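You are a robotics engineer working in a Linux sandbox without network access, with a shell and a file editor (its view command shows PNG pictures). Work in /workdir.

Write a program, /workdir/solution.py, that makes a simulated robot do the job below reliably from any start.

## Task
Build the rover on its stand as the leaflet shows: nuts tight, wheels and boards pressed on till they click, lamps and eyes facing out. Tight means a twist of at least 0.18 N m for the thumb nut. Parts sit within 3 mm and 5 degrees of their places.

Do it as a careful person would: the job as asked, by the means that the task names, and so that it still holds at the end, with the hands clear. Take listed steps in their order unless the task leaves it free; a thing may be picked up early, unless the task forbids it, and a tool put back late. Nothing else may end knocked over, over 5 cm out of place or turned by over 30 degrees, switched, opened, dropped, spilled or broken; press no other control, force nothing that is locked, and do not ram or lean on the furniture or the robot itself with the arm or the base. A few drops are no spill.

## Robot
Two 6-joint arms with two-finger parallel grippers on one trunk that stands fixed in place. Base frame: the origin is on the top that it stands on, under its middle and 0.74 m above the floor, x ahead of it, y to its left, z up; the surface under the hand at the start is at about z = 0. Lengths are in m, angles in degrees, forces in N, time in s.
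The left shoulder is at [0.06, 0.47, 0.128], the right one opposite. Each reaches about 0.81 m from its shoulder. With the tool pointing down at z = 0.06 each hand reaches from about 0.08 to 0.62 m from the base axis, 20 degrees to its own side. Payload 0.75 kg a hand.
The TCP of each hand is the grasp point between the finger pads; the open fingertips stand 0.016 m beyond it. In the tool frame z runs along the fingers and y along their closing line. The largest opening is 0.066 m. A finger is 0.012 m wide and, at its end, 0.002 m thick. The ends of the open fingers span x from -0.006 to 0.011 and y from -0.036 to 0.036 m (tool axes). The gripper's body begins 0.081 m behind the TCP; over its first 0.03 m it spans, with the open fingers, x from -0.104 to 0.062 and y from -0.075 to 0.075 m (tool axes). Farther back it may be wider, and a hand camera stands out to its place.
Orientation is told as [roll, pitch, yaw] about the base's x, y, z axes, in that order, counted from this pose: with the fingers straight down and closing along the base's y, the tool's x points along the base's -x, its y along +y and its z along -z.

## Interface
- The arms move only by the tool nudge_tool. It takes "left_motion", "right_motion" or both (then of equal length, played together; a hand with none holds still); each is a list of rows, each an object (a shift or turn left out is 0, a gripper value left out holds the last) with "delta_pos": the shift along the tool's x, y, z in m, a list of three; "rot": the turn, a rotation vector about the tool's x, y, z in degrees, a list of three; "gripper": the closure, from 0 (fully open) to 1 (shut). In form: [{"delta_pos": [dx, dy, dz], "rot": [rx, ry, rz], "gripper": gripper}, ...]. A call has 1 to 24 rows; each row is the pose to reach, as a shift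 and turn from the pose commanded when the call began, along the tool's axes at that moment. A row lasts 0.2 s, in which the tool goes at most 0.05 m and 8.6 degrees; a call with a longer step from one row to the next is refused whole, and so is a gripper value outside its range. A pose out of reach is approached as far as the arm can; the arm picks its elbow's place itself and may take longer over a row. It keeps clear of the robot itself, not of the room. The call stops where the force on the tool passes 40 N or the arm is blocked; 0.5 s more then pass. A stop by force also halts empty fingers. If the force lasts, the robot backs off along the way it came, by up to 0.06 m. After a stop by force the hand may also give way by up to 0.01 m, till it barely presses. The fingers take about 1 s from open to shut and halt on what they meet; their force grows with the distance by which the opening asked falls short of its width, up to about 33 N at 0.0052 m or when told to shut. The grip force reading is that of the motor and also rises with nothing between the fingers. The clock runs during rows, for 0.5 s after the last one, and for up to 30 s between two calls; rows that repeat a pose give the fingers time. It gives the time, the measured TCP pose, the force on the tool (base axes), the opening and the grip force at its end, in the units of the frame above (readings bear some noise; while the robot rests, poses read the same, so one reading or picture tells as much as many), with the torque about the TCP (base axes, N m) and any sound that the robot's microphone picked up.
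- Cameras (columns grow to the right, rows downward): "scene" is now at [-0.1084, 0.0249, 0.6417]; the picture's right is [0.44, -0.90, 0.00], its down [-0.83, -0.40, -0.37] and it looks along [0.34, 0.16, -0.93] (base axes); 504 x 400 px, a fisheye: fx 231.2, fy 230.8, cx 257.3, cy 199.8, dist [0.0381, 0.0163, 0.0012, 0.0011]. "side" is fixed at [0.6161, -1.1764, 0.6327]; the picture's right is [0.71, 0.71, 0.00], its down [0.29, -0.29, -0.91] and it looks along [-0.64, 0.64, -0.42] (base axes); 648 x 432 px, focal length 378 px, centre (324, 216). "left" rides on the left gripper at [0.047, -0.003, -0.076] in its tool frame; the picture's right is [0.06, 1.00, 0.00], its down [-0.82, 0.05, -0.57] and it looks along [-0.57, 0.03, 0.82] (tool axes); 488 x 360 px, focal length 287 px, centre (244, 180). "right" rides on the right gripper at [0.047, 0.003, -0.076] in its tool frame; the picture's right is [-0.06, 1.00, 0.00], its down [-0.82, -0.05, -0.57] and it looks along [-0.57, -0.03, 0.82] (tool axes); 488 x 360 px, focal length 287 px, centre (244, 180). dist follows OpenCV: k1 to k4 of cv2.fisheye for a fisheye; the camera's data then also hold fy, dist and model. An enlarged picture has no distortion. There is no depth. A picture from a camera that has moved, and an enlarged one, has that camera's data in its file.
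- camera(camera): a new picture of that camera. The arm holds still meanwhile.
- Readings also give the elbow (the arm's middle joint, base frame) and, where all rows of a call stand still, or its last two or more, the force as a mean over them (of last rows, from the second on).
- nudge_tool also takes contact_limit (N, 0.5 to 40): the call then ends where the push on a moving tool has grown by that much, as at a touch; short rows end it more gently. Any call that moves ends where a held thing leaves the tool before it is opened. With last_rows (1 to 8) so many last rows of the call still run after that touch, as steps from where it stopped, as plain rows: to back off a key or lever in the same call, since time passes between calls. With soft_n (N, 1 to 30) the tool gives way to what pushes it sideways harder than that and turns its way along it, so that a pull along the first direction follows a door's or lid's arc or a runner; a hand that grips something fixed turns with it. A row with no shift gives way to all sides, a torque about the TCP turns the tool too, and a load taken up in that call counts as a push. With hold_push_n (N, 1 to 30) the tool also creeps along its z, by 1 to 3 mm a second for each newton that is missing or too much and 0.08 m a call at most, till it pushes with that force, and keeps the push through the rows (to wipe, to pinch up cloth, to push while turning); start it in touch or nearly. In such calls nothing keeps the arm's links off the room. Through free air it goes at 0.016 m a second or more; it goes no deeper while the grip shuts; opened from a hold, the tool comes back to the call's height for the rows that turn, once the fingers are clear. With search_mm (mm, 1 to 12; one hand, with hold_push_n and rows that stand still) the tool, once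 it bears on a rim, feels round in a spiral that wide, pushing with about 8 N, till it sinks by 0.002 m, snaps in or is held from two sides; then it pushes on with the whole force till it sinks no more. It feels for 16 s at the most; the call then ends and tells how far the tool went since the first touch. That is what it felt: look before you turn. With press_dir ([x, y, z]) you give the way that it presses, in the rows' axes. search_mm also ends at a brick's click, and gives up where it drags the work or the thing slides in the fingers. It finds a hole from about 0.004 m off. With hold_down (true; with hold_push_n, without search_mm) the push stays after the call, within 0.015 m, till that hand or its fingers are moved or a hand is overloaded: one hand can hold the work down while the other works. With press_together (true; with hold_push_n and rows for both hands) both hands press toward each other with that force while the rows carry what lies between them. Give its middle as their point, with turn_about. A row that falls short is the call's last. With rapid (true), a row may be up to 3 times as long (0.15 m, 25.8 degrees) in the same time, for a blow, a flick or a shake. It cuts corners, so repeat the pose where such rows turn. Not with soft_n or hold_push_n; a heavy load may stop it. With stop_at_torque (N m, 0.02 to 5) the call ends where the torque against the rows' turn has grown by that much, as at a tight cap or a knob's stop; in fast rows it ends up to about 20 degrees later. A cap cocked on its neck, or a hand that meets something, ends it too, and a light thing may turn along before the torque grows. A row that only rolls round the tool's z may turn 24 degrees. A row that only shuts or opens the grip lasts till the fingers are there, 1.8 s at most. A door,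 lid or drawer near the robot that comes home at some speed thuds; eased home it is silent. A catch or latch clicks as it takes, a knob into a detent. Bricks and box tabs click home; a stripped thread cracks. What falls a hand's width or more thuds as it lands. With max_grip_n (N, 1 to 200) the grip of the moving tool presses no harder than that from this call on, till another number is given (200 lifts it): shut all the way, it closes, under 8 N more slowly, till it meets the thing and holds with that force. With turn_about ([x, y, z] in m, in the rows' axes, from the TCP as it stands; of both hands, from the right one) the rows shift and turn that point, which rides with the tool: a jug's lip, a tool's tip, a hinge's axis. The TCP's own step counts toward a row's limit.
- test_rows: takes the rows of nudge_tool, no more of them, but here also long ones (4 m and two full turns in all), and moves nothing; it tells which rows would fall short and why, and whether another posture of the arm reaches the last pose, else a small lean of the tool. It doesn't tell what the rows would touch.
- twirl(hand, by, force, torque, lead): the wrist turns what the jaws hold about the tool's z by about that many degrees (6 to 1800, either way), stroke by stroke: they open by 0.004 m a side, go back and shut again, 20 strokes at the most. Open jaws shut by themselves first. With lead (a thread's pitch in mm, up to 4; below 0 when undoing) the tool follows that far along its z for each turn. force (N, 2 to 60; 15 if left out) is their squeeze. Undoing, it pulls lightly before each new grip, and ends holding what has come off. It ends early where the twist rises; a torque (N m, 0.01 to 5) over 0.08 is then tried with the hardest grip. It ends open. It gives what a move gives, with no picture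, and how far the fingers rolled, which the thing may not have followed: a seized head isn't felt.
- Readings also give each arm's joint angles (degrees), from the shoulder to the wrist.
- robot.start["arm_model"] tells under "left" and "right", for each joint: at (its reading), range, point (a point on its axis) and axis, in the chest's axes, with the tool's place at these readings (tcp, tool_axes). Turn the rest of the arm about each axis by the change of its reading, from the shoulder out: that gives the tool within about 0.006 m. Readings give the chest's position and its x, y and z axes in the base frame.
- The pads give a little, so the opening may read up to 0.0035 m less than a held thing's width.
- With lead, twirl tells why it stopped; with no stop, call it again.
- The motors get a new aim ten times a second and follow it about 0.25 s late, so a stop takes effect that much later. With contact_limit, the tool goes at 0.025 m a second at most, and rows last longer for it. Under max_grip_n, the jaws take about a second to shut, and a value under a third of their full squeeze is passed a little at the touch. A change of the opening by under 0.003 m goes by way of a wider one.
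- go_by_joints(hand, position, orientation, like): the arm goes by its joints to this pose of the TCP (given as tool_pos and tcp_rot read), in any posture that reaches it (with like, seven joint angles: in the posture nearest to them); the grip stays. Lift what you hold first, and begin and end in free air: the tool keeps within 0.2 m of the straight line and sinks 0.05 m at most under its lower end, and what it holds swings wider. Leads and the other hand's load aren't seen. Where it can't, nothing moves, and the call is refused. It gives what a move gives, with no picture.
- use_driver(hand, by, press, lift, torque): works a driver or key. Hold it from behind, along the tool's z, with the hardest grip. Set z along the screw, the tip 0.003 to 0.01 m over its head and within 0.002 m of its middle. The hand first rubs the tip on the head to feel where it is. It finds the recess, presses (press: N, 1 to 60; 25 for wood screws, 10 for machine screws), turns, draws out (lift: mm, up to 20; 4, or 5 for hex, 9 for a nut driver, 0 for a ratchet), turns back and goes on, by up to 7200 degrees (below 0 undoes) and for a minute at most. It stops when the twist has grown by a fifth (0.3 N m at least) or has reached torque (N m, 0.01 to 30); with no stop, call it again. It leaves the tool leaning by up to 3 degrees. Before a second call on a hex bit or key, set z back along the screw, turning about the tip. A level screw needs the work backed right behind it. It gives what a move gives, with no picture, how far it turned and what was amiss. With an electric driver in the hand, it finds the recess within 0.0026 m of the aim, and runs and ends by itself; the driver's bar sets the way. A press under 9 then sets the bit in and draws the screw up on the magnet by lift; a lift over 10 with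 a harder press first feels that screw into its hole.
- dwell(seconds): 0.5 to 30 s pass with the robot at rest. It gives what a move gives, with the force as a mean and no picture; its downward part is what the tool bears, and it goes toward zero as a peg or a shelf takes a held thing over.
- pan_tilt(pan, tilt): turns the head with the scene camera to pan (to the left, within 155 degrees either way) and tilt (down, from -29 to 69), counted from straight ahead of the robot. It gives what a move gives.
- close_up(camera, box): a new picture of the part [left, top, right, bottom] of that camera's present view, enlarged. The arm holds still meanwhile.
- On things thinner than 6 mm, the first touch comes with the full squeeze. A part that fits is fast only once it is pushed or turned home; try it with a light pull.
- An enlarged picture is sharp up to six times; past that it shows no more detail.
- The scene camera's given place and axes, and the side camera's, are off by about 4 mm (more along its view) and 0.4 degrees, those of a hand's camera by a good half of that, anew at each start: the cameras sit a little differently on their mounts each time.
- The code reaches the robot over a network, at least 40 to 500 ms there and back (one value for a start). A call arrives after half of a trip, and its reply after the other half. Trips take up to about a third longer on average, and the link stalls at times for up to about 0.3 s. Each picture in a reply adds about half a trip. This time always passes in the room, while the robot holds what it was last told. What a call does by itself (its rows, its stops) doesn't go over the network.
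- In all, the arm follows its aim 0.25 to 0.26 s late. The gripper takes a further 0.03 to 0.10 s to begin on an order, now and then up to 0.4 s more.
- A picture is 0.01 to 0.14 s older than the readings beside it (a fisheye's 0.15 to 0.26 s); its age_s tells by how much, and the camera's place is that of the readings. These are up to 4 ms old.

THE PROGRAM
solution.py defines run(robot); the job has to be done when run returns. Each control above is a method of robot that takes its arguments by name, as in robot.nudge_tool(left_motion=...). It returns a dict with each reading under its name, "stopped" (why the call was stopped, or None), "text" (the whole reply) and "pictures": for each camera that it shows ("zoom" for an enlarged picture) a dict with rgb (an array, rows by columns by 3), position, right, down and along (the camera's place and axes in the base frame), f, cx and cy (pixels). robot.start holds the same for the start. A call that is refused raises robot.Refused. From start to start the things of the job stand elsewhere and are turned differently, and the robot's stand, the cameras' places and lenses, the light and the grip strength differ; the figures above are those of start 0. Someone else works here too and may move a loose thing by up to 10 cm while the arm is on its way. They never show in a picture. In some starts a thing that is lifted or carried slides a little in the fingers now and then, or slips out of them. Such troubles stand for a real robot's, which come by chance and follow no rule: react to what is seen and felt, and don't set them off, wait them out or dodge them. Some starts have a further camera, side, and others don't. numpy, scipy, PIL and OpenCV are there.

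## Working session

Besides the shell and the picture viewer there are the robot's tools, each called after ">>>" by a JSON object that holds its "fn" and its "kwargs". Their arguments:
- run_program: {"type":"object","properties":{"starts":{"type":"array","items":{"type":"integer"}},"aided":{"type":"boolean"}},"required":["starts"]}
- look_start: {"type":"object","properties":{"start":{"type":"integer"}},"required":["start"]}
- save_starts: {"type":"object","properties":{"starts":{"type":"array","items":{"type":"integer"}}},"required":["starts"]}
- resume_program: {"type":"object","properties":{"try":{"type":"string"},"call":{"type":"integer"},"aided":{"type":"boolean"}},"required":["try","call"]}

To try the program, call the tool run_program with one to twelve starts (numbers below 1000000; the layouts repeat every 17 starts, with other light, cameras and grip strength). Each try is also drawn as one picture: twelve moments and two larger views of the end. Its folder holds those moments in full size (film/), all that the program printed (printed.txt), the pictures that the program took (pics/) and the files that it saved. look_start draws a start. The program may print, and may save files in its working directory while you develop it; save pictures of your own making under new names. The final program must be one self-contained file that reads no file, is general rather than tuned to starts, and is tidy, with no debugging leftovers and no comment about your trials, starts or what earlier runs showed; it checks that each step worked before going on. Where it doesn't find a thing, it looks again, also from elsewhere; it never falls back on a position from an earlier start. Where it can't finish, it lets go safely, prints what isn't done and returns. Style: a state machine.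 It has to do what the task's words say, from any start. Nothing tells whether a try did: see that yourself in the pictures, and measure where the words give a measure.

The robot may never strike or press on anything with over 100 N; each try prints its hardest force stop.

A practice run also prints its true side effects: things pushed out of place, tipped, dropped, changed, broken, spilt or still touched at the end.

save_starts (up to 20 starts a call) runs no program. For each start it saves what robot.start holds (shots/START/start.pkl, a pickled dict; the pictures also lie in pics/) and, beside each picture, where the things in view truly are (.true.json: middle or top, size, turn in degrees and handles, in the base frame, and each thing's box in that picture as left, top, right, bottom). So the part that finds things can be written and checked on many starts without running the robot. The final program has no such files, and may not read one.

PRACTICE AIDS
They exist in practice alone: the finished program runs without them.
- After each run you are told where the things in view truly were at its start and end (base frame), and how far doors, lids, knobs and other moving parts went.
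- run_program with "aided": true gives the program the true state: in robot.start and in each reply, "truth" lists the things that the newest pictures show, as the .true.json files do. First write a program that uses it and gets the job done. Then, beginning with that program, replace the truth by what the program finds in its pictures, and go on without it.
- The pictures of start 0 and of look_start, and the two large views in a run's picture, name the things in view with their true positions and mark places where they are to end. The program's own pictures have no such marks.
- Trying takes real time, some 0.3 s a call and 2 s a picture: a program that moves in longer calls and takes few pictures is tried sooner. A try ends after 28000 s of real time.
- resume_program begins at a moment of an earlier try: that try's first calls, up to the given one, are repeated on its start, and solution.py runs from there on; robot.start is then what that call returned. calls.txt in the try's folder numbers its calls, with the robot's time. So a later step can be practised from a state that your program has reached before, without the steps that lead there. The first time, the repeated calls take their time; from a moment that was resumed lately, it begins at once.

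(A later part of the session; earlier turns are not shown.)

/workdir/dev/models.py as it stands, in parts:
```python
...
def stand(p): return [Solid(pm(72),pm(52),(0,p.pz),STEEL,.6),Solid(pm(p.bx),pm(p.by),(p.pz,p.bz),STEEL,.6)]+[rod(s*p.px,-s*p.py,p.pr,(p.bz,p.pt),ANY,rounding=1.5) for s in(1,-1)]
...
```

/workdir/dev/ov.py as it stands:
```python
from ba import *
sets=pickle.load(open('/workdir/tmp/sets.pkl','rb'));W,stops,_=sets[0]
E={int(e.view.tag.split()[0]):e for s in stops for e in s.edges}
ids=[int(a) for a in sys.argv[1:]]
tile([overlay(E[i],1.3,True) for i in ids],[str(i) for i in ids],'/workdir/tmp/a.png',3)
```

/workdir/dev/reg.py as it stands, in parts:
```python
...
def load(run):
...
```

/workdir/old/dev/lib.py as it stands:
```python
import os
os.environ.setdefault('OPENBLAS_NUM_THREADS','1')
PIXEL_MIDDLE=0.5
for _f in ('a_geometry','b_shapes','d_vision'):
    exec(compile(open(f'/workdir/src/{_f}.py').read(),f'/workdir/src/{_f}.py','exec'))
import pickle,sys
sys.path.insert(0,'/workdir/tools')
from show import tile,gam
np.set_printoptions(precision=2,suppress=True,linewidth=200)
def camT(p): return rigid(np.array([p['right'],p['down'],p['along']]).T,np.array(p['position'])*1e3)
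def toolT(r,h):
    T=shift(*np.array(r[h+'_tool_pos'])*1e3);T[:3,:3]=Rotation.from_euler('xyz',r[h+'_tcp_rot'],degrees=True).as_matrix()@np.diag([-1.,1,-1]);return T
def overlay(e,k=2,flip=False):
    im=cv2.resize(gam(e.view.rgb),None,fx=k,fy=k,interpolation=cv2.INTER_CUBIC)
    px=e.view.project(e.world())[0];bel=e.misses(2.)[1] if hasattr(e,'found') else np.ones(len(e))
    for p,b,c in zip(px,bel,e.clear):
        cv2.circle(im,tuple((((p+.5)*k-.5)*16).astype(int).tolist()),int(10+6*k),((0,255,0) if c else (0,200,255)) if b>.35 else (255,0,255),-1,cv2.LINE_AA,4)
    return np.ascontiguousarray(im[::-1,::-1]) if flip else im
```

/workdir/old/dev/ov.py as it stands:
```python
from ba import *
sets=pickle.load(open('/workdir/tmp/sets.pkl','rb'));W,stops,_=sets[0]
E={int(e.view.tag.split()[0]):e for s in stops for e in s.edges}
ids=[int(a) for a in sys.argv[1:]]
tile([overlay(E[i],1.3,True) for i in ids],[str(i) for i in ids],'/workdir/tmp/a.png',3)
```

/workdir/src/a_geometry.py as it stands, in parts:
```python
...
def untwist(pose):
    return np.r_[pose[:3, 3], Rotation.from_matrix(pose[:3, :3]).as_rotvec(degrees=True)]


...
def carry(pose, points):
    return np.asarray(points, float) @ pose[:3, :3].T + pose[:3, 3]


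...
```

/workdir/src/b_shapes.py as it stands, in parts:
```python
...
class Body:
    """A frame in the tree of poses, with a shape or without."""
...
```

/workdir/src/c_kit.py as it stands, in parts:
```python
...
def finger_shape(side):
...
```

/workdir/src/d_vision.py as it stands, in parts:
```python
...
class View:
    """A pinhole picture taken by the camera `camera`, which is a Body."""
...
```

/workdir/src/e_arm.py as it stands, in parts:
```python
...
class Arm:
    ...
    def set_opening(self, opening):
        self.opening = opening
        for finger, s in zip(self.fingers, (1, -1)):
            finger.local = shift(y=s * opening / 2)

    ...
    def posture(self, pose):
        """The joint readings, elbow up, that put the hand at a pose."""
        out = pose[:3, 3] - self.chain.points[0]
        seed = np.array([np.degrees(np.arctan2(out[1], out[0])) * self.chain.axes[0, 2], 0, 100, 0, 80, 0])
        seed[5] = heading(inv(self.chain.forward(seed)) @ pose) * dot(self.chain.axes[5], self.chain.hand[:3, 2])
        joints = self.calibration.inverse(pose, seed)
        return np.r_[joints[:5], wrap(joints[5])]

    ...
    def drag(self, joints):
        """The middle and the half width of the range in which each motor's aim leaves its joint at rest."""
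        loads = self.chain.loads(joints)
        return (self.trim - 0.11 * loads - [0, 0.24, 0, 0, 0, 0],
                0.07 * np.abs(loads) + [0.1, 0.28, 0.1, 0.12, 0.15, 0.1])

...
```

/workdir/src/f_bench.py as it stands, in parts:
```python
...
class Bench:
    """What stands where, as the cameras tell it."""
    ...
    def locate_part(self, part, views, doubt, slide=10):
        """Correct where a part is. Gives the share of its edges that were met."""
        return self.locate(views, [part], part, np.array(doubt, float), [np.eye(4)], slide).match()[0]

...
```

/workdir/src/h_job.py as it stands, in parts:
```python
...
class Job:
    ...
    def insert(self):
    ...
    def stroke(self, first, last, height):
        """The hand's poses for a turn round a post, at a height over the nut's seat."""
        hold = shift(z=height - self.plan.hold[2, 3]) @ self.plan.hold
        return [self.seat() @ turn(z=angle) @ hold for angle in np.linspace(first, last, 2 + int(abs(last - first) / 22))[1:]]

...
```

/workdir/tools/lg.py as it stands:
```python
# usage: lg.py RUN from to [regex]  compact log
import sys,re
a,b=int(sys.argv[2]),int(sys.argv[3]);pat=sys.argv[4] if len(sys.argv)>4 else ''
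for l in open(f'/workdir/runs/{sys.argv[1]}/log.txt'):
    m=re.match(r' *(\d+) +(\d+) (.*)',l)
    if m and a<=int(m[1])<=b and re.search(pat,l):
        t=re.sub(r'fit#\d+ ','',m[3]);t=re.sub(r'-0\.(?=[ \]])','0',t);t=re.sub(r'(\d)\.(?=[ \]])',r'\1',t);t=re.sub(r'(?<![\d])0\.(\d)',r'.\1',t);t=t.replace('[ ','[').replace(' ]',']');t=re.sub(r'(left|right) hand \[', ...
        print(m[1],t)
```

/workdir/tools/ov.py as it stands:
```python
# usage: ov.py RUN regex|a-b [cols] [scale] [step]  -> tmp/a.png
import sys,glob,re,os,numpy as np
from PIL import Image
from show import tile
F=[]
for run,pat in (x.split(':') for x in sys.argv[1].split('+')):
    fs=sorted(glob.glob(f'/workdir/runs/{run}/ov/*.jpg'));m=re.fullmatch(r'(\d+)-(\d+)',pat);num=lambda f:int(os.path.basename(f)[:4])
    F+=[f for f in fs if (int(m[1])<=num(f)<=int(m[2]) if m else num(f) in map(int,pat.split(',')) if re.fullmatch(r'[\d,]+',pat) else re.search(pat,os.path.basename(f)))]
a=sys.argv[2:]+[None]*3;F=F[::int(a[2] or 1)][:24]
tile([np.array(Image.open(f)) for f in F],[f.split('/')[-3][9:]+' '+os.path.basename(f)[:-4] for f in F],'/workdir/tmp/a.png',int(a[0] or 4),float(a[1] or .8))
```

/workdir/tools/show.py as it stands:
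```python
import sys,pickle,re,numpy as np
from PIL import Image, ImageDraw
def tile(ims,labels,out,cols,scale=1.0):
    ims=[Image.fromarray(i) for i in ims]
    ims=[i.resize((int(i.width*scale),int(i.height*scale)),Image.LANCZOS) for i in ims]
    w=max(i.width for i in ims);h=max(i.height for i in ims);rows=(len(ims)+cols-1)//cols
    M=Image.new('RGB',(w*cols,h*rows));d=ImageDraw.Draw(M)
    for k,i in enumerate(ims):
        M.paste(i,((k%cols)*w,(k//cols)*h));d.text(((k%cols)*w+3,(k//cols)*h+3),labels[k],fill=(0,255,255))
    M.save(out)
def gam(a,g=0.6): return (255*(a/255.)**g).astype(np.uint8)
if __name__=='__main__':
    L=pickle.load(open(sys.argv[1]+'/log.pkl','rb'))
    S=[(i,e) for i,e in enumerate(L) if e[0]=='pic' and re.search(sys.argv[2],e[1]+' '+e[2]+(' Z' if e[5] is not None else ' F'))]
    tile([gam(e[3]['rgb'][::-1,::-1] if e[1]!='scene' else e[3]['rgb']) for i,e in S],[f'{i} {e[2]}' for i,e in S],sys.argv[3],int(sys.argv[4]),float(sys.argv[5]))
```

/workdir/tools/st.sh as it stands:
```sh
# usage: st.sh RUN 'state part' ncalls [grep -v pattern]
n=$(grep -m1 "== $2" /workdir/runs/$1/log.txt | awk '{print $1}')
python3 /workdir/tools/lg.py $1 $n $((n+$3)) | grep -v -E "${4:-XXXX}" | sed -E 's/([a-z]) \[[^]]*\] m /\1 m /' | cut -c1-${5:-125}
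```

```bash
cd /workdir && for s in 5 6 8; do echo "--- $s"; sh tools/st.sh 017_start$s 'screw rear nut' 66 | grep -E "roll|stopped" | sed -E 's/^[0-9]+ roll //; s/ lag / /; s/ nut //' | cut -c1-200 | tr '\n' ';'; echo; done
```

```text
--- 5
-149.3 -.61[1.1 0 -12.8] T .07 25.2;29.8 .08[2.1 2.1 -15.7] T -.01 33.8;-149.6 -.43[.1 -.1 -11.8] T .03 24.2;29.7 .19[1.3 .9 -15] T -.01 33.6;-149.6 -.41[.9 -.4 -13.7] T .02 23.0;29.9 .01[1.4 .2 -13] T -.01 34.0;-149.5 -.44[1.1 0 -11.8] T .07 22.9;29.7 .29[.8 1.1 -12.6] T .0 34.0;-149.5 -.54[.4 .2 -11.2] T .01 23.3;29.6 .42[1.5 0 -12.1] T -.02 34.7;-149.5 -.46[.9 0 -11] T .06 23.4;29.8 .27[.3 -.3 -12.9] T -.03 34.2;-149.3 -.74[-.3 0 -12.4] T .04 23.0;29.8 .17[.6 0 -11] T -.02 34.3;-149.4 -.52[.7 .5 -10.3] T .0 23.6;29.8 .19[.3 .4 -12.2] T .0 34.2;-149.5 -.62[-.6 -.2 -11.4] T .01 23.3;-.2 .34[1.1 -1.1 -12.1] T .0 34.3;29.8 .26[.5 .5 -8.9] T -.03 31.8;-29.2 -.66[1.3 -1 -6.3] T .03 23.1;29.7 .32[.8 .2 -3.3] T .02 32.1;-29.1 -.76[1.6 -1.5 -3.7] T .08 24.8;29.7 .33[.7 .2 -3.6] T -.03 31.7;-29.6 -.38[1.6 -.7 -5.2] T .07 25.0;29.7 .22[1.3 1.1 -4.7] T .03 31.7;-29.1 -.7[1.7 -.9 -4.7] T .07 23.2;29.7 .39[.5 .5 -3] T -.01 32.4;-29.3 -.57[2.3 -1.6 -2.8] T .08 24.7;29.8 .09[1 1.1 -3.7] T -.01 31.7;-29.4 -.55[2.5 -.2 -5.2] T .05 25.0;29.8 .15[1.1 1.6 -6] T -.01 32.4;-29.4 -.48[1.6 -.7 -5.3] T .05 23.2;29.8 .08[1.3 .9 -4.8] T .04 32.2;-29.4 -.42[2.1 -.8 -4.9] T .02 24.6;29.7 .19[1.5 1.6 -4.3] T .0 31.6;-29.4 -.49[2.2 -.4 -5.5] T .08 25.1;29.9 .06[0 .7 -2.9] T -.04 32.2;-28.5 -1.38[1.8 -.8 -5.3] T .21 23.4;29.7 .27[.6 1.5 -6] T .02 32.4;439 >> nudge_tool stopped in row 4 (left hand): the torque grew by the amount asked; the commanded pose is now the measured o;439 !! trouble Stopped stopped in row 4 (left hand): the torque grew by the amount asked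; the commanded pose is now the measu;.1 .0[-.7 -.5 -5.5] T -.06 24.7;25.4 -.27[.2 .7 -9.9] T -.01 32.4;24.6 -1.49[.4 .6 -10.4] T .22 24.4;22.4 -1.35[.7 .7 -10.5] T .14 24.3;20.3 -1.25[.7 .5 -10.4] T .06 23.7;18.0 -.91[.8 .5 -10.6] T .05 23.6;15.7 -.65[.7 .4 -10.5] T .05 23.3;13.4 -.29[.6 .5 -10.5] T -.02 23.3;11.9 -.83[.6 .5 -10.5] T .06 23.1;10.6 -1.46[.6 .4 -10.5] T .18 22.9;9.0 -1.85[.5 .3 -10.5] T .19 22.9;7.0 -1.84[.5 .4 -10.4] T .25 22.9;5.2 -2.21[.4 .4 -10.5] T .23 22.9;3.3 -2.3[.3 .5 -10.6] T .24 22.9;1.5 -2.54[.2 .6 -10.7] T .29 22.9;-.7 -2.28[.1 .5 -10.6] T .34 22.9;-2.3 -2.71[.1 .4 -10.6] T .33 22.9;-4.3 -2.7[.1 .4 -10.6] T .34 22.9;-6.0 -2.95[0 .5 -10.5] T .41 23.0;
--- 6
-149.4 -.58[.9 1 -11.6] T .02 24.9;29.6 .29[1.8 .8 -10.9] T .01 33.9;-149.4 -.36[3.1 1.1 -10.8] T .05 25.3;29.5 .23[3.1 1.4 -11.8] T -.01 34.2;-149.4 -.35[3.6 0 -12] T .05 25.0;29.6 .27[2.5 .3 -12] T .04 34.2;-149.6 -.21[3.2 .1 -12.3] T .06 24.9;29.3 .51[2.8 .4 -11.3] T .01 34.1;-149.9 .04[2.8 .4 -12.2] T .06 24.8;29.4 .47[3 1.3 -13] T -.04 33.9;-149.8 -.15[2.9 -.6 -12.6] T .06 25.2;29.4 .25[3.1 -.5 -11.3] T .02 33.9;-149.7 -.16[3.1 .5 -11.3] T .01 24.6;29.2 .59[3 .1 -12.2] T -.04 33.8;-149.5 -.38[2.2 .3 -11.9] T .0 24.7;29.4 .46[2.9 1 -12.5] T -.04 33.7;-149.7 -.17[1.9 0 -12.2] T .07 23.2;-.6 .47[1.8 .7 -12.3] T .04 34.1;29.7 .15[2.8 .1 -6.6] T -.04 31.9;-29.6 -.54[3 -.9 -6.2] T .07 23.2;29.7 .26[.4 1.3 -6.1] T -.01 32.1;-29.7 -.24[1.7 -1 -5.1] T -.01 24.8;29.5 .44[1.2 1.1 -4.1] T -.03 31.9;-29.6 -.52[2.2 -.9 -3.6] T .02 25.0;29.5 .4[1.2 .4 -3.6] T -.01 31.9;-30.1 .02[2.9 -1.7 -3.3] T .02 23.4;29.7 .28[.7 0 -3.8] T .03 31.9;-29.9 -.27[2.1 -1.2 -4.4] T .01 24.8;29.7 .16[1.5 1.6 -4.5] T .04 32.0;-29.4 -.75[2.6 -1 -4.7] T .05 24.7;29.7 .28[.9 1.7 -4.7] T -.03 32.1;-29.4 -.76[2.3 -1.2 -4.9] T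 .13 23.4;29.6 .38[1.4 1.3 -5.1] T .0 32.4;-29.8 -.23[2.5 -1.4 -5.6] T .03 24.9;29.5 .55[1.2 1.8 -6.6] T .01 31.9;-29.7 -.35[1.6 -1 -5.4] T .05 25.0;29.5 .56[1.2 1.8 -5.6] T -.03 32.0;-28.9 -1.17[2.4 -1.3 -5.4] T .17 23.3;29.4 .47[1.1 1.4 -5.9] T .01 32.6;393 >> nudge_tool stopped in row 4 (left hand): the torque grew by the amount asked; the commanded pose is now the measured o;393 !! trouble Stopped stopped in row 4 (left hand): the torque grew by the amount asked; the commanded pose is now the measu;-6.1 .0[-2.2 -.8 -5.4] T -.07 24.8;25.4 -.33[0 1.6 -6.7] T .02 31.7;24.8 -1.97[1.3 1.5 -7.6] T .09 24.5;22.8 -1.97[1.1 1.1 -7.8] T .2 24.4;21.1 -2.24[1.1 1 -8] T .12 24.3;19.0 -2.06[1.2 .9 -8] T .16 24.1;16.5 -1.54[1.4 .8 -8] T .07 23.9;14.2 -1.15[1.7 .8 -7.9] T .08 24.1;12.2 -1.26[1.5 .8 -7.9] T .1 23.4;9.8 -.84[1.8 .4 -7.9] T .02 22.7;8.4 -1.47[1.7 .3 -7.8] T .1 23.1;7.0 -1.97[1.5 .4 -7.8] T .21 23.0;5.1 -2.23[1.4 .1 -7.8] T .26 23.0;3.2 -2.28[1.5 0 -8.2] T .25 22.9;1.6 -2.74[1.5 .1 -8.1] T .26 22.9;-.6 -2.47[1.5 .3 -7.9] T .27 22.7;-2.2 -2.92[1.5 .3 -7.9] T .3 22.7;-4.1 -3.02[1.4 .2 -7.8] T .33 22.7;-5.8 -3.25[1.2 .2 -7.6] T .4 22.7;-8.2 -2.84[1.2 .2 -7.5] T .3 22.7;-9.7 -3.33[1.2 .2 -7.4] T .39 22.7;-11.8 -3.23[1.1 .2 -7.4] T .32 22.7;-13.6 -3.4[1.1 .2 -7.3] T .44 22.7;
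--- 8
-149.6 -.52[1.3 2.1 -11.8] T .01 24.8;29.7 .31[.8 1.7 -7.6] T .01 33.9;-149.8 -.55[-.6 3 -11.6] T .03 24.8;29.7 .39[.4 2.5 -9.9] T -.02 34.1;-149.4 -.94[-.5 2.8 -12.6] T .04 24.9;29.6 .56[0 2.3 -10.3] T .03 33.6;-150.0 -.41[-1.1 2.6 -13.5] T .03 24.6;29.8 .35[-.8 2.9 -9.6] T -.01 33.4;-150.0 -.44[-1.4 3 -13.3] T .05 24.3;29.6 .53[-.2 2.8 -11.2] T .02 34.8;-149.7 -.63[.3 2.8 -12.8] T .0 24.1;29.8 .25[-.2 2.3 -11.7] T .01 33.9;-150.0 -.41[-.1 3.1 -12.3] T -.01 23.4;29.9 .25[-.5 2.1 -9.4] T .02 34.5;-149.6 -.73[-.7 3.3 -12.3] T .04 23.4;29.7 .35[.1 3.7 -12.3] T -.01 34.3;-149.9 -.32[.6 2.5 -12.2] T .03 23.5;-.5 .38[.1 1.2 -8.6] T .03 34.4;29.7 .3[.6 1.9 -3.8] T .02 31.8;-29.6 -.5[1.8 .1 -3.9] T .01 23.4;29.7 .36[-.3 1.7 -4.2] T .04 32.3;-29.7 -.49[1.4 -.2 -5] T .01 25.0;29.9 .19[.1 .8 -4.4] T .0 31.6;-30.1 .01[1.8 .1 -5] T .03 24.9;30.0 -.03[-.2 .6 -5.3] T -.03 31.9;-29.8 -.38[2 .2 -5.7] T .04 23.5;29.5 .59[.4 2 -5.8] T .0 32.2;-30.0 -.21[1.7 -.1 -7.1] T .05 24.8;29.6 .27[.7 2 -7.3] T .04 31.8;-29.6 -.62[1.6 .2 -7.2] T .05 24.9;29.7 .26[-.2 1.4 -6] T .0 31.9;-29.6 -.55[1.4 -.4 -6.6] T .06 23.5;29.6 .38[.1 1.1 -6.9] T .02 32.4;-29.8 -.3[1.5 -.1 -6.8] T .03 24.9;29.7 .47[-.2 1.3 -6.7] T .0 31.7;-29.7 -.51[1.6 -.4 -7.2] T .05 24.8;29.8 .15[.5 1.3 -6.5] T .05 31.6;-29.1 -1.18[1.9 .1 -6.1] T .17 23.3;29.8 .16[.4 1.2 -5.1] T -.03 32.1;398 >> nudge_tool stopped in row 4 (left hand): the torque grew by the amount asked; the commanded pose is now the measured o;398 !! trouble Stopped stopped in row 4 (left hand): the torque grew by the amount asked; the commanded pose is now the measu;-.1 .0[-1 .4 -5] T -.03 24.2;24.9 .02[.5 .6 -5.5] T -.02 32.4;24.3 -1.37[1.4 .5 -6] T .16 24.2;23.5 -2.65[1.6 .3 -6.3] T .25 24.2;21.4 -2.56[1.7 .6 -6.5] T .27 24.2;19.3 -2.41[1.4 .6 -6.7] T .28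 24.2;17.1 -2.22[.9 .3 -6.8] T .24 24.0;15.0 -2.0[.8 .6 -7] T .19 24.1;12.7 -1.74[.2 .5 -7.1] T .18 23.9;10.5 -1.58[-.1 -.2 -7.3] T .15 23.3;8.0 -.97[.1 -.1 -7.5] T .08 23.4;6.1 -1.14[-.1 -.3 -7.5] T .03 23.3;4.7 -1.81[-.1 -.3 -7.7] T .16 22.8;3.0 -2.1[-.1 -.2 -7.9] T .24 22.7;1.4 -2.51[-.1 -.1 -7.8] T .31 22.7;-.2 -2.92[-.1 .1 -7.8] T .31 22.7;-1.9 -3.23[0 .1 -7.9] T .38 22.7;-4.1 -2.8[.1 .1 -8.2] T .37 22.7;-5.6 -3.35[0 .2 -8.3] T .42 22.7;
```

```bash
cd /workdir && python3 tools/ov.py '017_start7:334,354,361,362' 2 1.0; grep -E "refind|== survey|== choose chassis" runs/017_start7/log.txt | head; python3 - <<'E'
import pickle,sys
sys.path.insert(0,'/workdir/dev')
import numpy as np
np.set_printoptions(precision=2,suppress=True,linewidth=200)
f=open('/workdir/runs/017_start7/moves.pkl','rb')
for n in (335,354):
    r=pickle.load(open(f'/workdir/runs/017_start7/raw/{n:04d}.pkl','rb'))
    print(n,r[2]['stand'][1][:3,3],r[3][:3,3],r[10],[(t['name'],np.round(np.array(t['centre'])*1e3).tolist(),t['yaw'],t.get('tilt')) for t in r[8] if any(k in t['name'] for k in('stand','chassis','nut','deck'))])
E
```

```text
  13     10 == choose chassis 
  16     17 == choose chassis 
  20     22 == choose chassis 
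 359    410 refind stand [184.1 6.2 0. ] -55.4 m 0.34/412
 367    421 refind stand [187.5 2.8 0. ] -63.2 m 0.29/404
 375    432 refind stand [187.8 3. 0. ] -63.1 m 0.28/402
 383    443 refind stand [184.7 4.9 0. ] -56.3 m 0.35/414
335 [185.89 -48.53   0.  ] [239.17 -56.44  83.63] [71.03 46.09 42.48  0.44 90.08 60.7 ] [('build stand', [188.0, -50.0, 20.0], -98.0, 0), ('rover chassis', [191.0, -51.0, 49.0], -98.0, 0), ('rover deck', [182.0, -49.0, 74.0], -98.0, 0), ('deck spacer', [135.0, -43.0, 51.0], -98.0, 0), ('deck spacer', [242.0, -58.0, 51.0], -97.0, 0), ('thumb nut', [52.0, 226.0, 11.0], -92.0, 0), ('thumb nut', [242.0, -58.0, 85.0], -97.0, 0)]
354 [185.89 -48.53   0.  ] [234.69 -57.26  83.65] [71.56 46.29 42.11  0.31 90.51 60.61] [('build stand', [188.0, -50.0, 20.0], -98.0, 0), ('rover chassis', [190.0, -5.0, 43.0], -162.0, 21), ('rover deck', [189.0, 13.0, 63.0], -162.0, 21), ('deck spacer', [170.0, 47.0, 28.0], -162.0, 21), ('deck spacer', [208.0, -49.0, 61.0], -162.0, 21), ('thumb nut', [52.0, 226.0, 11.0], -92.0, 0), ('thumb nut', [210.0, -38.0, 91.0], -99.0, 21)]
```

View /workdir/tmp/a.png

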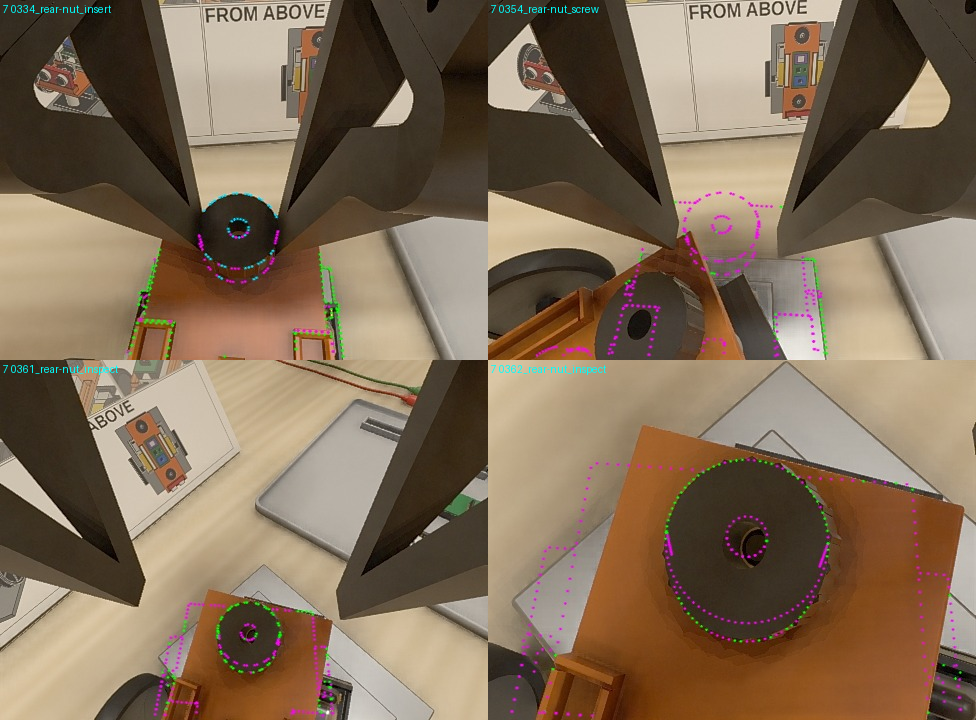

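```bash
cd /workdir && python3 tools/lg.py 017_start6 519 615 | grep -v -E "^[0-9]+ H\[" | sed -E 's/([a-z]) \[[^]]*\] m /\1 m /' | cut -c1-120
```

```text
519 mv z93 [.5 -1.3 -.3 0 -.3 .2] F [0 0 -5]
520 == inspect front nut 
521 mv z120 [0 .5 -3.2 .3 -.1 -.4] F [0 -1 -5]
523 front nut m .71/156 | seat [.1 -.4 0 0 0 -.7]
523 == choose computer 
524 mv z190 [.4 -.9 -.2 -.3 .2 .1] F [8 -3 2]
526 == approach computer yaw -9>19 tilt 0 w 29.6 final True
527 mv z51 [1 1.3 .7 0 .2 .1] F [0 2 3]
529 computer m .92/435 
529 == take computer 
530 mv z24 [1.6 1.5 2.3 .1 .2 -.1] F [1 2 4]
531 computer m .91/208 
532 mv z24 [1.3 .5 .7 0 .3 -.1] F [1 2 3]
533 mv z24 [.1 .8 -.3 .1 0 -.3] F [2 5 -1]
534 mv z10 [.1 1.8 .6 .1 0 .2] F [-1 1 4]
535 mv z10 [.2 1.4 .3 .1 -.1 -.3] F [2 6 -3]
536 mv z10 [.2 .4 .6 .1 -.1 -.3] F [2 7 -3]
537 grip 0 -> 28.7 27.0 went [-.3 -.4 .3 0 .1 .5]
538 mv z26 [-.1 -.9 -.5 -.1 0 -.1] F [1 1 -6]
540 computer m .72/464 hold [.4 0 -.6 0 .3 -.2]
540 == bring computer 
541 mv z106 [1.2 -.5 -.1 -.2 .1 .1] F [1 -2 3]
543 computer m .81/447 | seat [.1 -2.3 28.4 .3 -.8 .8] hold [.2 -.2 -.3 0 .2 -.6]
543 == insert computer 
544 mv z88 [1 .1 -.1 -.1 0 .3] F [1 1 4]
546 computer m .83/456 | seat [.9 -.3 10.6 .2 -.4 .4] hold [.3 -.2 -.3 -.1 -.1 -.5]
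547 mv z86 [.8 -.4 .6 0 -.2 .2] F [-3 -12 -2]
548 mv z86 [-1.1 .8 0 .2 .3 .1] F [-1 -5 1]
549 mv z86 [-.1 .1 -.3 .1 .2 -.2] F [-1 -4 -1]
550 mv z74 [2 .8 6.3 .2 -.2 -.2] F [1 3 13]
552 computer m .83/449 | seat [1.5 .7 3.2 .4 4.1 .1] hold [.2 -.2 -.5 0 4.3 -.2]
553 mv z88 [2.4 -.1 -.5 -.1 .1 0] F [3 15 -1]
555 computer m .81/456 | seat [2.4 -.2 10.6 0 .2 -.1] hold [.2 -.2 -.5 0 4.4 -.5]
556 mv z86 [1.1 .2 .9 .1 .1 -.1] F [3 13 0]
557 mv z86 [.7 -.2 -.2 .1 .1 -.1] F [3 14 0]
558 mv z86 [-.1 -1.1 -.7 0 .2 -.2] F [3 12 -2]
559 mv z86 [-.2 -1 -.5 0 .1 -.1] F [1 -2 -3]
560 mv z86 [.4 .4 1.5 0 -.1 -.1] F [-2 -8 -1]
561 mv z74 [1.3 1 7.5 .6 -.4 -.1] F [0 3 16]
563 computer m .79/460 | seat [.9 1.2 4.6 .7 .1 -.1] hold [.2 -.1 -.6 0 4.8 -.5]
564 >> nudge_tool the right tool went since the first touch: [-.0023, -.0028, -.004] | heard: snap | stopped in row 3 (r
566 computer m .85/460 | seat [-1 .1 .6 1.6 -1 .5] hold [.3 -.2 -.4 -.1 4.4 -.2]
566 == press computer 
566 == release computer 
567 push [0 0 0] went [0 0 0 0 .1 0] F [0 2 1]
568 grip 36.6 -> 37.1 .0 went [.1 -.6 .3 -.3 -.1 .1]
569 mv z94 [-.3 -1.1 -2.8 -.5 .2 -.2] F [1 4 -5]
570 == inspect computer 
571 mv z119 [-.6 .1 -1 0 -.3 -.2] F [-3 -12 -2]
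573 computer m .94/437 | seat [-.1 0 .1 0 0 .3]
573 == choose green board 
575 == approach green board yaw -9>19 tilt 0 w 29.6 final True
576 mv z48 [-.7 .2 -.6 .1 0 0] F [0 0 4]
578 green board m .90/346 
578 == take green board 
579 mv z24 [.2 -.7 -.8 .2 -.1 -.1] F [1 0 4]
580 green board m .85/169 
581 mv z6 [.2 .2 .1 .3 -.1 0] F [0 1 4]
582 grip 0 -> 29.5 27.3 went [-.5 -.2 -.5 -.1 0 0]
583 mv z22 [-.8 -1.2 -.4 -.3 0 0] F [0 0 -6]
585 green board m .76/357 hold [.5 0 .3 0 0 0]
585 == bring green board 
586 mv z111 [.5 -2 -4 -.7 .2 0] F [-1 -8 -1]
588 green board m .68/354 | seat [.1 -2 23.6 -.7 .2 .3] hold [.5 -.1 .4 0 0 .2]
588 == insert green board 
589 mv z93 [.7 -.4 -.9 -.4 .1 .3] F [0 -1 2]
591 green board m .73/357 | seat [.4 -.3 8.3 -.3 -.3 .2] hold [.5 0 .2 0 -.2 0]
592 >> nudge_tool heard: snap, pop
592 mv z81 [-.3 .5 3.2 .1 -.1 -.1] F [-1 2 11]
594 green board m .79/356 | seat [-.4 .8 -.1 .3 -.5 -.2] hold [.5 0 .3 0 -.5 .1]
594 == press green board 
595 mv z79 [-.4 .8 4.8 .5 -.4 -.2] F [1 4 13]
597 green board m .80/356 | seat [-.5 .6 .2 .5 -.6 -.2] hold [.5 0 .3 0 -.6 .1]
598 mv z75 [-.4 .7 9.1 .7 -.4 -.1] F [0 1 17]
600 green board m .81/356 | seat [-.4 .6 .3 .7 -.6 -.1] hold [.5 0 .3 0 -.7 .1]
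601 mv z70 [-.3 1.3 14 1.1 -.5 -.1] F [-2 -8 17]
603 green board m .78/356 | seat [-.4 .8 .2 1.1 -.6 -.1] hold [.5 0 .3 0 -.7 .1]
604 mv z91 [.5 -.1 -1 .1 -.3 .1] F [-2 -11 -2]
606 green board m .78/356 | seat [.2 -.3 6.1 .1 -.4 0] hold [.6 0 .3 0 -.8 0]
607 mv z80 [-.6 .8 4.6 .2 -.3 .1] F [0 3 14]
609 green board m .78/360 | seat [-.7 .6 .6 .2 -.6 .2] hold [.5 0 .4 0 -1.1 0]
610 mv z75 [-.9 .7 9.5 .6 -.4 .1] F [-2 -6 14]
612 green board m .78/360 | seat [-.7 .6 .5 .6 -.5 .1] hold [.5 0 .4 0 -1.2 0]
613 mv z69 [-.9 .7 15.4 1.1 -.5 0] F [-2 -8 22]
615 green board m .78/360 | seat [-.7 .5 .4 1.1 -.6 0] hold [.5 -.1 .3 0 -1.2 0]
615 !! trouble Trouble it does not click
615 !! Trouble('it does not click')
```

```bash
cd /workdir && python3 tools/lg.py 017_start8 530 602 | grep -v -E "^[0-9]+ H\[" | sed -E 's/([a-z]) \[[^]]*\] m /\1 m /' | cut -c1-120 | grep -E "heard|seat|==|z7|z6" ; python3 tools/ov.py '017_start6:594,606,615+017_start8:593' 2 1.0
```

```text
531 computer m .85/464 | seat [3.4 -.8 10.5 0 -.1 .1] hold [.4 -.1 1.3 -.1 .1 -.3]
535 mv z72 [1.2 .7 6.6 .5 -.4 .1] F [2 5 16]
537 computer m .83/468 | seat [1.2 .9 3.5 .5 4.1 .3] hold [.5 -.1 1.2 -.1 4.5 -.1]
540 computer m .85/467 | seat [-.3 -.6 8.4 -.3 1 -.2] hold [.4 -.1 1.3 0 5 -.2]
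547 >> nudge_tool heard: snap
547 mv z72 [-.8 .4 3.7 .2 0 .3] F [-2 3 13]
549 computer m .86/467 | seat [-1.3 .6 .9 .2 -.6 .1] hold [.4 -.1 1.5 0 4.2 -.2]
549 == press computer 
549 == release computer 
553 == inspect computer 
556 computer m .90/436 | seat [-.2 .1 .1 0 -.1 .2]
556 == choose green board 
558 == approach green board yaw -2>15 tilt 0 w 29.6 final True
561 == take green board 
564 mv z6 [0 .7 1.5 -.1 -.1 -.1] F [0 0 4]
565 mv z6 [-.9 -.1 -.3 0 0 .1] F [0 2 3]
569 == bring green board 
572 green board m .76/357 | seat [-1 -2.1 23.9 -.7 .1 -.1] hold [1.3 .1 .5 0 -.4 -.1]
572 == insert green board 
575 green board m .75/356 | seat [-.6 .7 8.3 -.4 0 0] hold [1.2 0 .6 0 -.3 -.1]
579 >> nudge_tool heard: snap, pop
581 green board m .81/357 | seat [-.7 .8 .4 .1 -.2 -.1] hold [1.3 0 .7 0 -.5 -.2]
581 == press green board 
582 mv z78 [-.4 1.2 5.3 .3 -.2 -.1] F [-1 2 15]
584 green board m .81/357 | seat [-.6 1.1 .3 .3 -.4 -.1] hold [1.3 0 .6 0 -.6 -.1]
585 mv z74 [-.6 1 9.2 .6 -.5 -.1] F [0 2 17]
587 green board m .82/357 | seat [-.6 .9 .3 .6 -.5 -.1] hold [1.3 0 .6 0 -.6 -.1]
588 mv z69 [-.7 1 14.2 1.1 -.7 -.2] F [-1 -2 23]
590 green board m .82/357 | seat [-.6 .9 .2 1.1 -.8 -.1] hold [1.4 0 .6 0 -.7 -.1]
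593 green board m .80/356 | seat [.1 .3 5.7 .1 -.2 -.1] hold [1.3 0 .5 0 -.7 -.1]
596 green board m .78/358 | seat [-.8 1 .4 .3 -.4 -.1] hold [1.3 0 .7 0 -1 -.2]
597 mv z74 [-.9 1.1 9.3 .6 -.4 -.1] F [-1 -5 17]
599 green board m .79/357 | seat [-.8 1 .3 .6 -.6 -.1] hold [1.3 0 .7 0 -1.1 -.2]
600 mv z68 [-1.1 .8 15.2 1.2 -.6 -.2] F [-3 -8 20]
602 green board m .80/357 | seat [-.8 .9 .2 1.1 -.6 -.2] hold [1.3 0 .6 0 -1.2 -.2]
```

View /workdir/tmp/a.png

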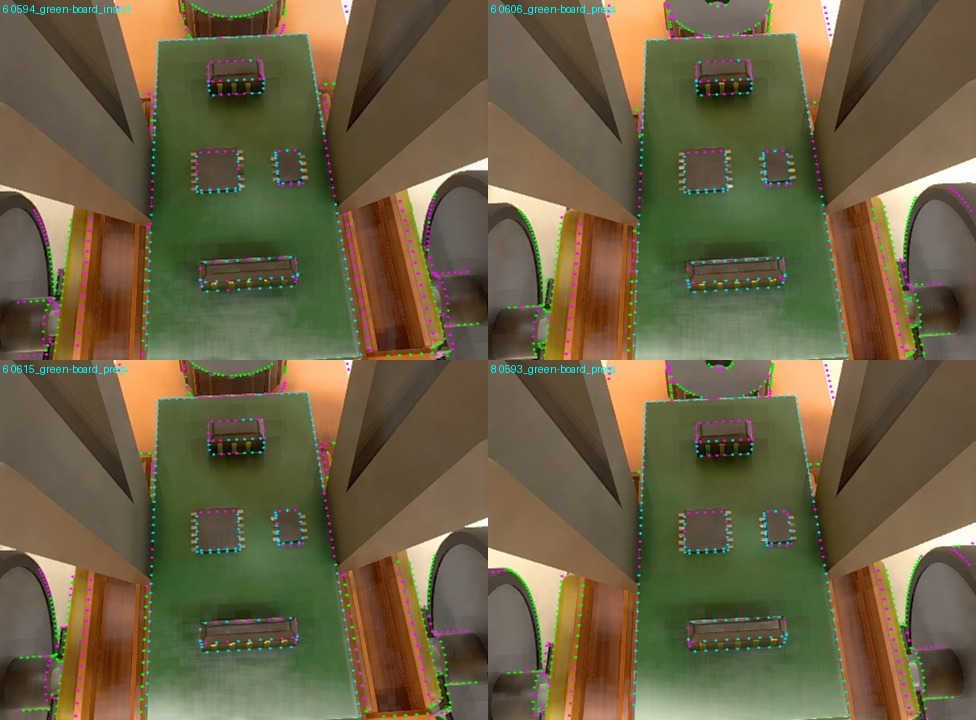

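```bash
cd /workdir && cat > tools/tr.py <<'E'
# usage: tr.py RUN from to regex : truth at the looks
import sys,pickle,glob,re,os,numpy as np
a,b=int(sys.argv[2]),int(sys.argv[3]);last=None
for f in sorted(glob.glob(f'/workdir/runs/{sys.argv[1]}/raw/*.pkl')):
    n=int(os.path.basename(f)[:4])
    if a<=n<=b:
        r=pickle.load(open(f,'rb'))
        s='; '.join(f"{t['name'].split()[-1] if len(sys.argv)<6 else t['name']} {' '.join('%g'%round(v*1e3,1) for v in t['centre'])} y{t['yaw']:g} t{t.get('tilt')}" for t in r[8] or [] if re.search(sys.argv[4],t['name']))
        if s!=last: print(n,r[6],s)
        last=s
E
python3 tools/tr.py 017_start6 540 615 'computer|board|stand' 1;  python3 tools/tr.py 017_start5 380 630 'chassis|stand'; python3 tools/tr.py 017_start6 330 630 'chassis|stand'; python3 tools/tr.py 017_start8 330 630 'chassis|stand'
```

```text
540 take build stand 159 20 20 y-71 t0; computer module 146 -199 28 y-99 t0
543 bring build stand 159 20 20 y-71 t0; computer module 160 18 107 y-71 t1
546 insert build stand 159 20 20 y-71 t0; computer module 160 20 89 y-71 t0
552 insert build stand 159 20 20 y-71 t0; computer module 161 22 83 y-72 t5
555 insert build stand 159 20 20 y-71 t0; computer module 162 21 90 y-72 t2
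563 insert build stand 159 20 20 y-71 t0; computer module 160 22 84 y-72 t2
566 insert build stand 159 20 20 y-71 t0; computer module 158 19 80 y-71 t0
573 inspect build stand 159 20 20 y-71 t0; computer module 158 20 80 y-71 t0
594 insert build stand 159 20 20 y-71 t0; computer module 158 20 80 y-71 t1
600 press build stand 159 20 20 y-71 t0; computer module 158 20 80 y-71 t0
603 press build stand 159 20 20 y-71 t0; computer module 158 21 80 y-71 t0
606 press build stand 159 20 20 y-71 t0; computer module 159 20 86 y-71 t1
609 press build stand 159 20 20 y-71 t0; computer module 158 21 80 y-71 t1
612 press build stand 159 20 20 y-71 t0; computer module 158 21 80 y-71 t0
381 take stand 196 15 20 y-98 t0; chassis 199 14 49 y-98 t0
331 inspect stand 159 20 20 y-71 t0; chassis 161 21 49 y-71 t0
371 screw stand 159 20 20 y-71 t0; chassis 162 21 49 y-72 t0
465 screw stand 159 20 20 y-71 t0; chassis 162 21 49 y-71 t0
523 inspect stand 159 20 20 y-71 t0; chassis 161 21 49 y-72 t0
566 insert stand 159 20 20 y-71 t0; chassis 161 20 49 y-71 t0
573 inspect stand 159 20 20 y-71 t0; chassis 161 21 49 y-71 t0
609 press stand 159 20 20 y-71 t0; chassis 162 22 49 y-71 t0
335 inspect stand 195 -1 20 y-74 t0; chassis 199 0 49 y-75 t0
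357 insert stand 195 -1 20 y-74 t0; chassis 199 0 49 y-74 t0
376 screw stand 196 -1 20 y-74 t0; chassis 199 0 49 y-74 t0
424 inspect stand 195 -1 20 y-74 t0; chassis 198 0 49 y-74 t0
446 insert stand 195 -1 20 y-74 t0; chassis 198 0 49 y-74 t1
465 screw stand 195 -1 20 y-74 t0; chassis 199 0 49 y-74 t0
512 inspect stand 195 -1 20 y-74 t0; chassis 198 0 49 y-74 t0
549 insert stand 195 -1 20 y-74 t0; chassis 199 0 49 y-74 t0
556 inspect stand 195 -1 20 y-74 t0; chassis 198 0 49 y-74 t0
581 insert stand 195 -1 20 y-74 t0; chassis 199 0 49 y-74 t0
590 press stand 195 -1 20 y-74 t0; chassis 199 1 49 y-74 t0
```

```bash
cd /workdir && cat dev/lib.py && python3 - <<'E'
import sys
sys.path.insert(0,'/workdir/dev')
import harness
from lib import *
J=pickle.load(open('/workdir/runs/017_start7/ck/0335.pkl','rb'))
a=J.arm
print(carry(inv(a.chain.hand),a.chain.points[5]),a.chain.axes[5]@a.chain.hand[:3,:3],a.calibration.state.round(2),a.trim,a.aim-a.joints,a.drag(a.joints))
for ang in (-150,-105,-60,-15,30):
    print(ang,a.posture(J.stroke(0,ang,11.5)[-1]))
E
python3 tools/lg.py 017_start5 608 626; python3 tools/ov.py '017_start5:615,616,625,626' 2 1.0
```

```text
import os,glob
os.environ.setdefault('OPENBLAS_NUM_THREADS','1')
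for _f in sorted(glob.glob('/workdir/src/*.py')):
    exec(compile(open(_f).read(),_f,'exec'))
import pickle,sys,time
sys.path.insert(0,'/workdir/tools')
from show import tile,gam
cv2.setNumThreads(1)
np.set_printoptions(precision=2,suppress=True,linewidth=200)
def overlay(e,k=2,flip=False):
    im=cv2.resize(gam(e.view.rgb),None,fx=k,fy=k,interpolation=cv2.INTER_CUBIC)
    px=e.view.project(e.world())[0];bel=e.misses(2.)[1] if hasattr(e,'found') else np.ones(len(e))
    for p,b,c in zip(px,bel,e.clear):
        cv2.circle(im,tuple((((p+.5)*k-.5)*16).astype(int).tolist()),int(10+6*k),((0,255,0) if c else (0,200,255)) if b>.35 else (255,0,255),-1,cv2.LINE_AA,4)
    return np.ascontiguousarray(im[::-1,::-1]) if flip else im
class Rec:
    """robot wrapper that logs every call"""
    def __init__(s,robot): s.r=robot;s.start=robot.start;s.Refused=robot.Refused;s.log=[('start',{},robot.start,None)];s.tag=None
    def __getattr__(s,n):
        if n.startswith('__'): raise AttributeError(n)
        def f(**k):
            r=getattr(s.r,n)(**k);s.log.append((n,k,r,s.tag));return r
        return f
    def save(s): pickle.dump(s.log,open('log.pkl','wb'))
[  2.91  -0.02 111.01] [0. 0. 1.] [ 0.14  0.64 -0.65 -0.3   1.11  2.11  0.   -0.05  0.1  -0.16 -0.14  0.    2.03  3.29 -0.38  0.03 -0.49 -0.02 -0.   -0.15 -0.07] [-0.06 -0.37  0.26 -0.   -0.32 -0.04] [-0.14 -1.99  0.31  0.05 -0.64 -0.02] (array([-0.06, -1.53, -0.14,  0.  , -0.32, -0.04]), array([0.1 , 0.87, 0.35, 0.12, 0.15, 0.1 ]))
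-150 [ 71.66  46.41  42.13   0.03  90.38 -88.58]
-105 [ 71.53  47.05  40.93   0.1   91.07 -43.71]
-60 [71.32 47.18 40.69  0.24 91.24  1.08]
-15 [71.14 46.72 41.56  0.38 90.77 45.91]
30 [71.1  45.95 42.98  0.43 89.97 90.88]
608 == inspect green board 
609 mv z126 [.4 -.1 1.1 .2 0 .1] F [-1 -1 -4]
611 H[.1 .3 .2 0 .8 0] m .82/1268 
611 green board [-.1 .1 .1 0 0 -.1] m .79/339 | seat [-.1 .1 .1 0 0 -.1]
611 == choose purple board 
613 == approach purple board yaw 1>-7 tilt 0 w 21.7 final True
614 mv z49 [1.7 .1 -.3 0 0 .2] F [0 0 4]
616 H[-.4 .1 -.8 -.1 0 .2] m .42/387 
616 !! trouble SiteLost the hand does not see what it should
616 == retreat purple board 
617 mv z190 [-1.1 .1 -1.3 -.2 .2 .1] F [-6 -1 -4]
621 refind electronics tray [142.9 -195.2 0] 1.2 m .69/316
621 == choose purple board 
623 == approach purple board yaw 1>-7 tilt 0 w 21.7 final True
624 mv z49 [.5 .2 .8 .1 .1 -.2] F [1 0 4]
626 H[-.4 -.2 -1 -.1 0 .1] m .40/377 
626 !! trouble SiteLost the hand does not see what it should
626 !! SiteLost('the hand does not see what it should')
```

View /workdir/tmp/a.png

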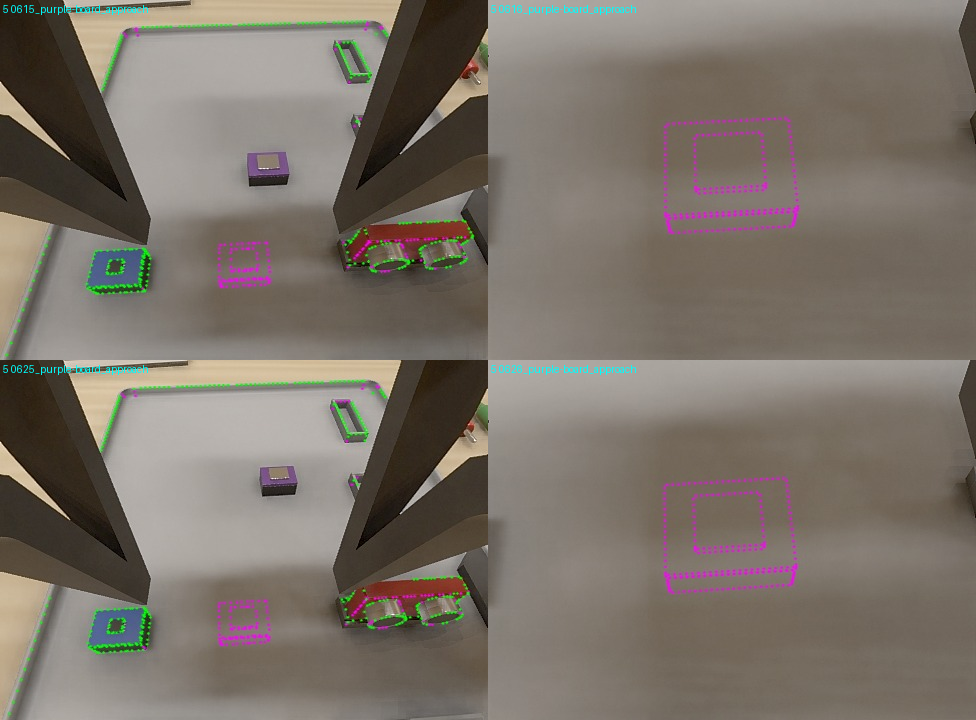

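```bash
cd /workdir
cat > dev/rawlib.py <<'E'
import harness
from lib import *
_J={}
def load(run,n):
    """J, arm, views, raw for a saved look"""
    if run not in _J:
        f=sorted(glob.glob(f'/workdir/runs/{run}/ck/*.pkl'))[1];J=pickle.load(open(f,'rb'));F=Bench(None,J.arms);J.bench.stand.shape=F.stand.shape;J.bench.table.shape=F.table.shape
        for a in J.arms:
            a.hand.shape=GRIPPER_BODY
            for f,s in zip(a.fingers,(1,-1)): f.shape=finger_shape(s)
        _J[run]=J
    J=_J[run];r=pickle.load(open(f'/workdir/runs/{run}/raw/{n:04d}.pkl','rb'));arm=next(a for a in J.arms if a.side==r[0])
    by={b.name:b for b in J.bench.things+[a.hand for a in J.arms]}
    for k,(p,l) in r[2].items(): by[k].parent=by.get(p);by[k].local=l
    arm.hand.pose=r[3];arm.set_opening(r[4]);arm.site=by.get(r[9]);V=[]
    for i,(png,f,c,l) in enumerate(r[1]):
        V.append(View(dict(rgb=cv2.imdecode(png,1),f=f,cx=c[0]+.5,cy=c[1]+.5),Body('zoom',arm.camera,l) if i else arm.camera))
    return J,arm,V,r
def looks(run): return [int(os.path.basename(f)[:4]) for f in sorted(glob.glob(f'/workdir/runs/{run}/raw/*.pkl'))]
E
cat > dev/an9.py <<'E'
from rawlib import *
import collections
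S=collections.defaultdict(list)
for run in sys.argv[1:]:
    seen=collections.Counter();H={}
    for n in looks(run):
        r=pickle.load(open(f'/workdir/runs/{run}/raw/{n:04d}.pkl','rb'))
        if not r[7] or 'hand' not in (r[2][r[7]][0] or '') or seen[r[7]]>=3: continue
        seen[r[7]]+=1
        J,arm,V,r=load(run,n);p=J.bench.parts[r[7]];held=H.setdefault(r[7],p.local);ax=held[:3,:3]**2;o=[]
        for d in ([.7,.4,.15,.2,.5,.5],[1.5,.4,3,.3,3,.5]):
            p.local=held;m=J.bench.locate_part(p,V,np.r_[np.array(d[:3])@ax,np.array(d[3:])@ax],0 if d[2]<1 else 12);o+=[np.r_[untwist(p.local@inv(held))[[0,2,4]],m]]
        S[r[7]].append((run[9:],o))
for k,v in S.items():
    print(k,' | '.join(s+': '+' '.join('%.1f/%.1f/%.0f/%+.0f'%(*o[1][:3],100*(o[1][3]-o[0][3])) for t,o in v if t==s) for s in dict.fromkeys(t for t,_ in v)))
E
cd dev; (python3 an9.py 017_start3 017_start4 017_start5 > ../tmp/o1 &  python3 an9.py 017_start6 017_start8 > ../tmp/o2; wait); cat ../tmp/o1 ../tmp/o2 | sed 's/-0\.0/0/g; s/\b0\././g; s/-0\//0\//g' | sort
```

```text
Traceback (most recent call last):
  File "/workdir/dev/an9.py", line 12, in <module>
    p.local=held;m=J.bench.locate_part(p,V,np.r_[np.array(d[:3])@ax,np.array(d[3:])@ax],0 if d[2]<1 else 12);o+=[np.r_[untwist(p.local@inv(held))[[0,2,4]],m]]
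                   ~~~~~~~~~~~~~~~~~~~^^^^^^^^^^^^^^^^^^^^^^^^^^^^^^^^^^^^^^^^^^^^^^^^^^^^^^^^^^^^^^^^^^^^^^
  File "/workdir/src/f_bench.py", line 176, in locate_part
    return self.locate(views, [part], part, np.array(doubt, float), [np.eye(4)], slide).match()[0]
           ~~~~~~~~~~~^^^^^^^^^^^^^^^^^^^^^^^^^^^^^^^^^^^^^^^^^^^^^^^^^^^^^^^^^^^^^^^^^
  File "/workdir/dev/harness.py", line 30, in new
    pre=after(self,None,a,k,True);r=old(self,*a,**k);after(self,(r,pre),a,k,False);return r
                                                     ~~~~~^^^^^^^^^^^^^^^^^^^^^^^^
  File "/workdir/dev/harness.py", line 36, in h_locate
    if J.todo and J.plan and mover is J.part:
       ^^^^^^
AttributeError: 'NoneType' object has no attribute 'todo'
Traceback (most recent call last):
  File "/workdir/dev/an9.py", line 12, in <module>
    p.local=held;m=J.bench.locate_part(p,V,np.r_[np.array(d[:3])@ax,np.array(d[3:])@ax],0 if d[2]<1 else 12);o+=[np.r_[untwist(p.local@inv(held))[[0,2,4]],m]]
                   ~~~~~~~~~~~~~~~~~~~^^^^^^^^^^^^^^^^^^^^^^^^^^^^^^^^^^^^^^^^^^^^^^^^^^^^^^^^^^^^^^^^^^^^^^
  File "/workdir/src/f_bench.py", line 176, in locate_part
    return self.locate(views, [part], part, np.array(doubt, float), [np.eye(4)], slide).match()[0]
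           ~~~~~~~~~~~^^^^^^^^^^^^^^^^^^^^^^^^^^^^^^^^^^^^^^^^^^^^^^^^^^^^^^^^^^^^^^^^^
  File "/workdir/dev/harness.py", line 30, in new
    pre=after(self,None,a,k,True);r=old(self,*a,**k);after(self,(r,pre),a,k,False);return r
                                                     ~~~~~^^^^^^^^^^^^^^^^^^^^^^^^
  File "/workdir/dev/harness.py", line 36, in h_locate
    if J.todo and J.plan and mover is J.part:
       ^^^^^^
AttributeError: 'NoneType' object has no attribute 'todo'
```

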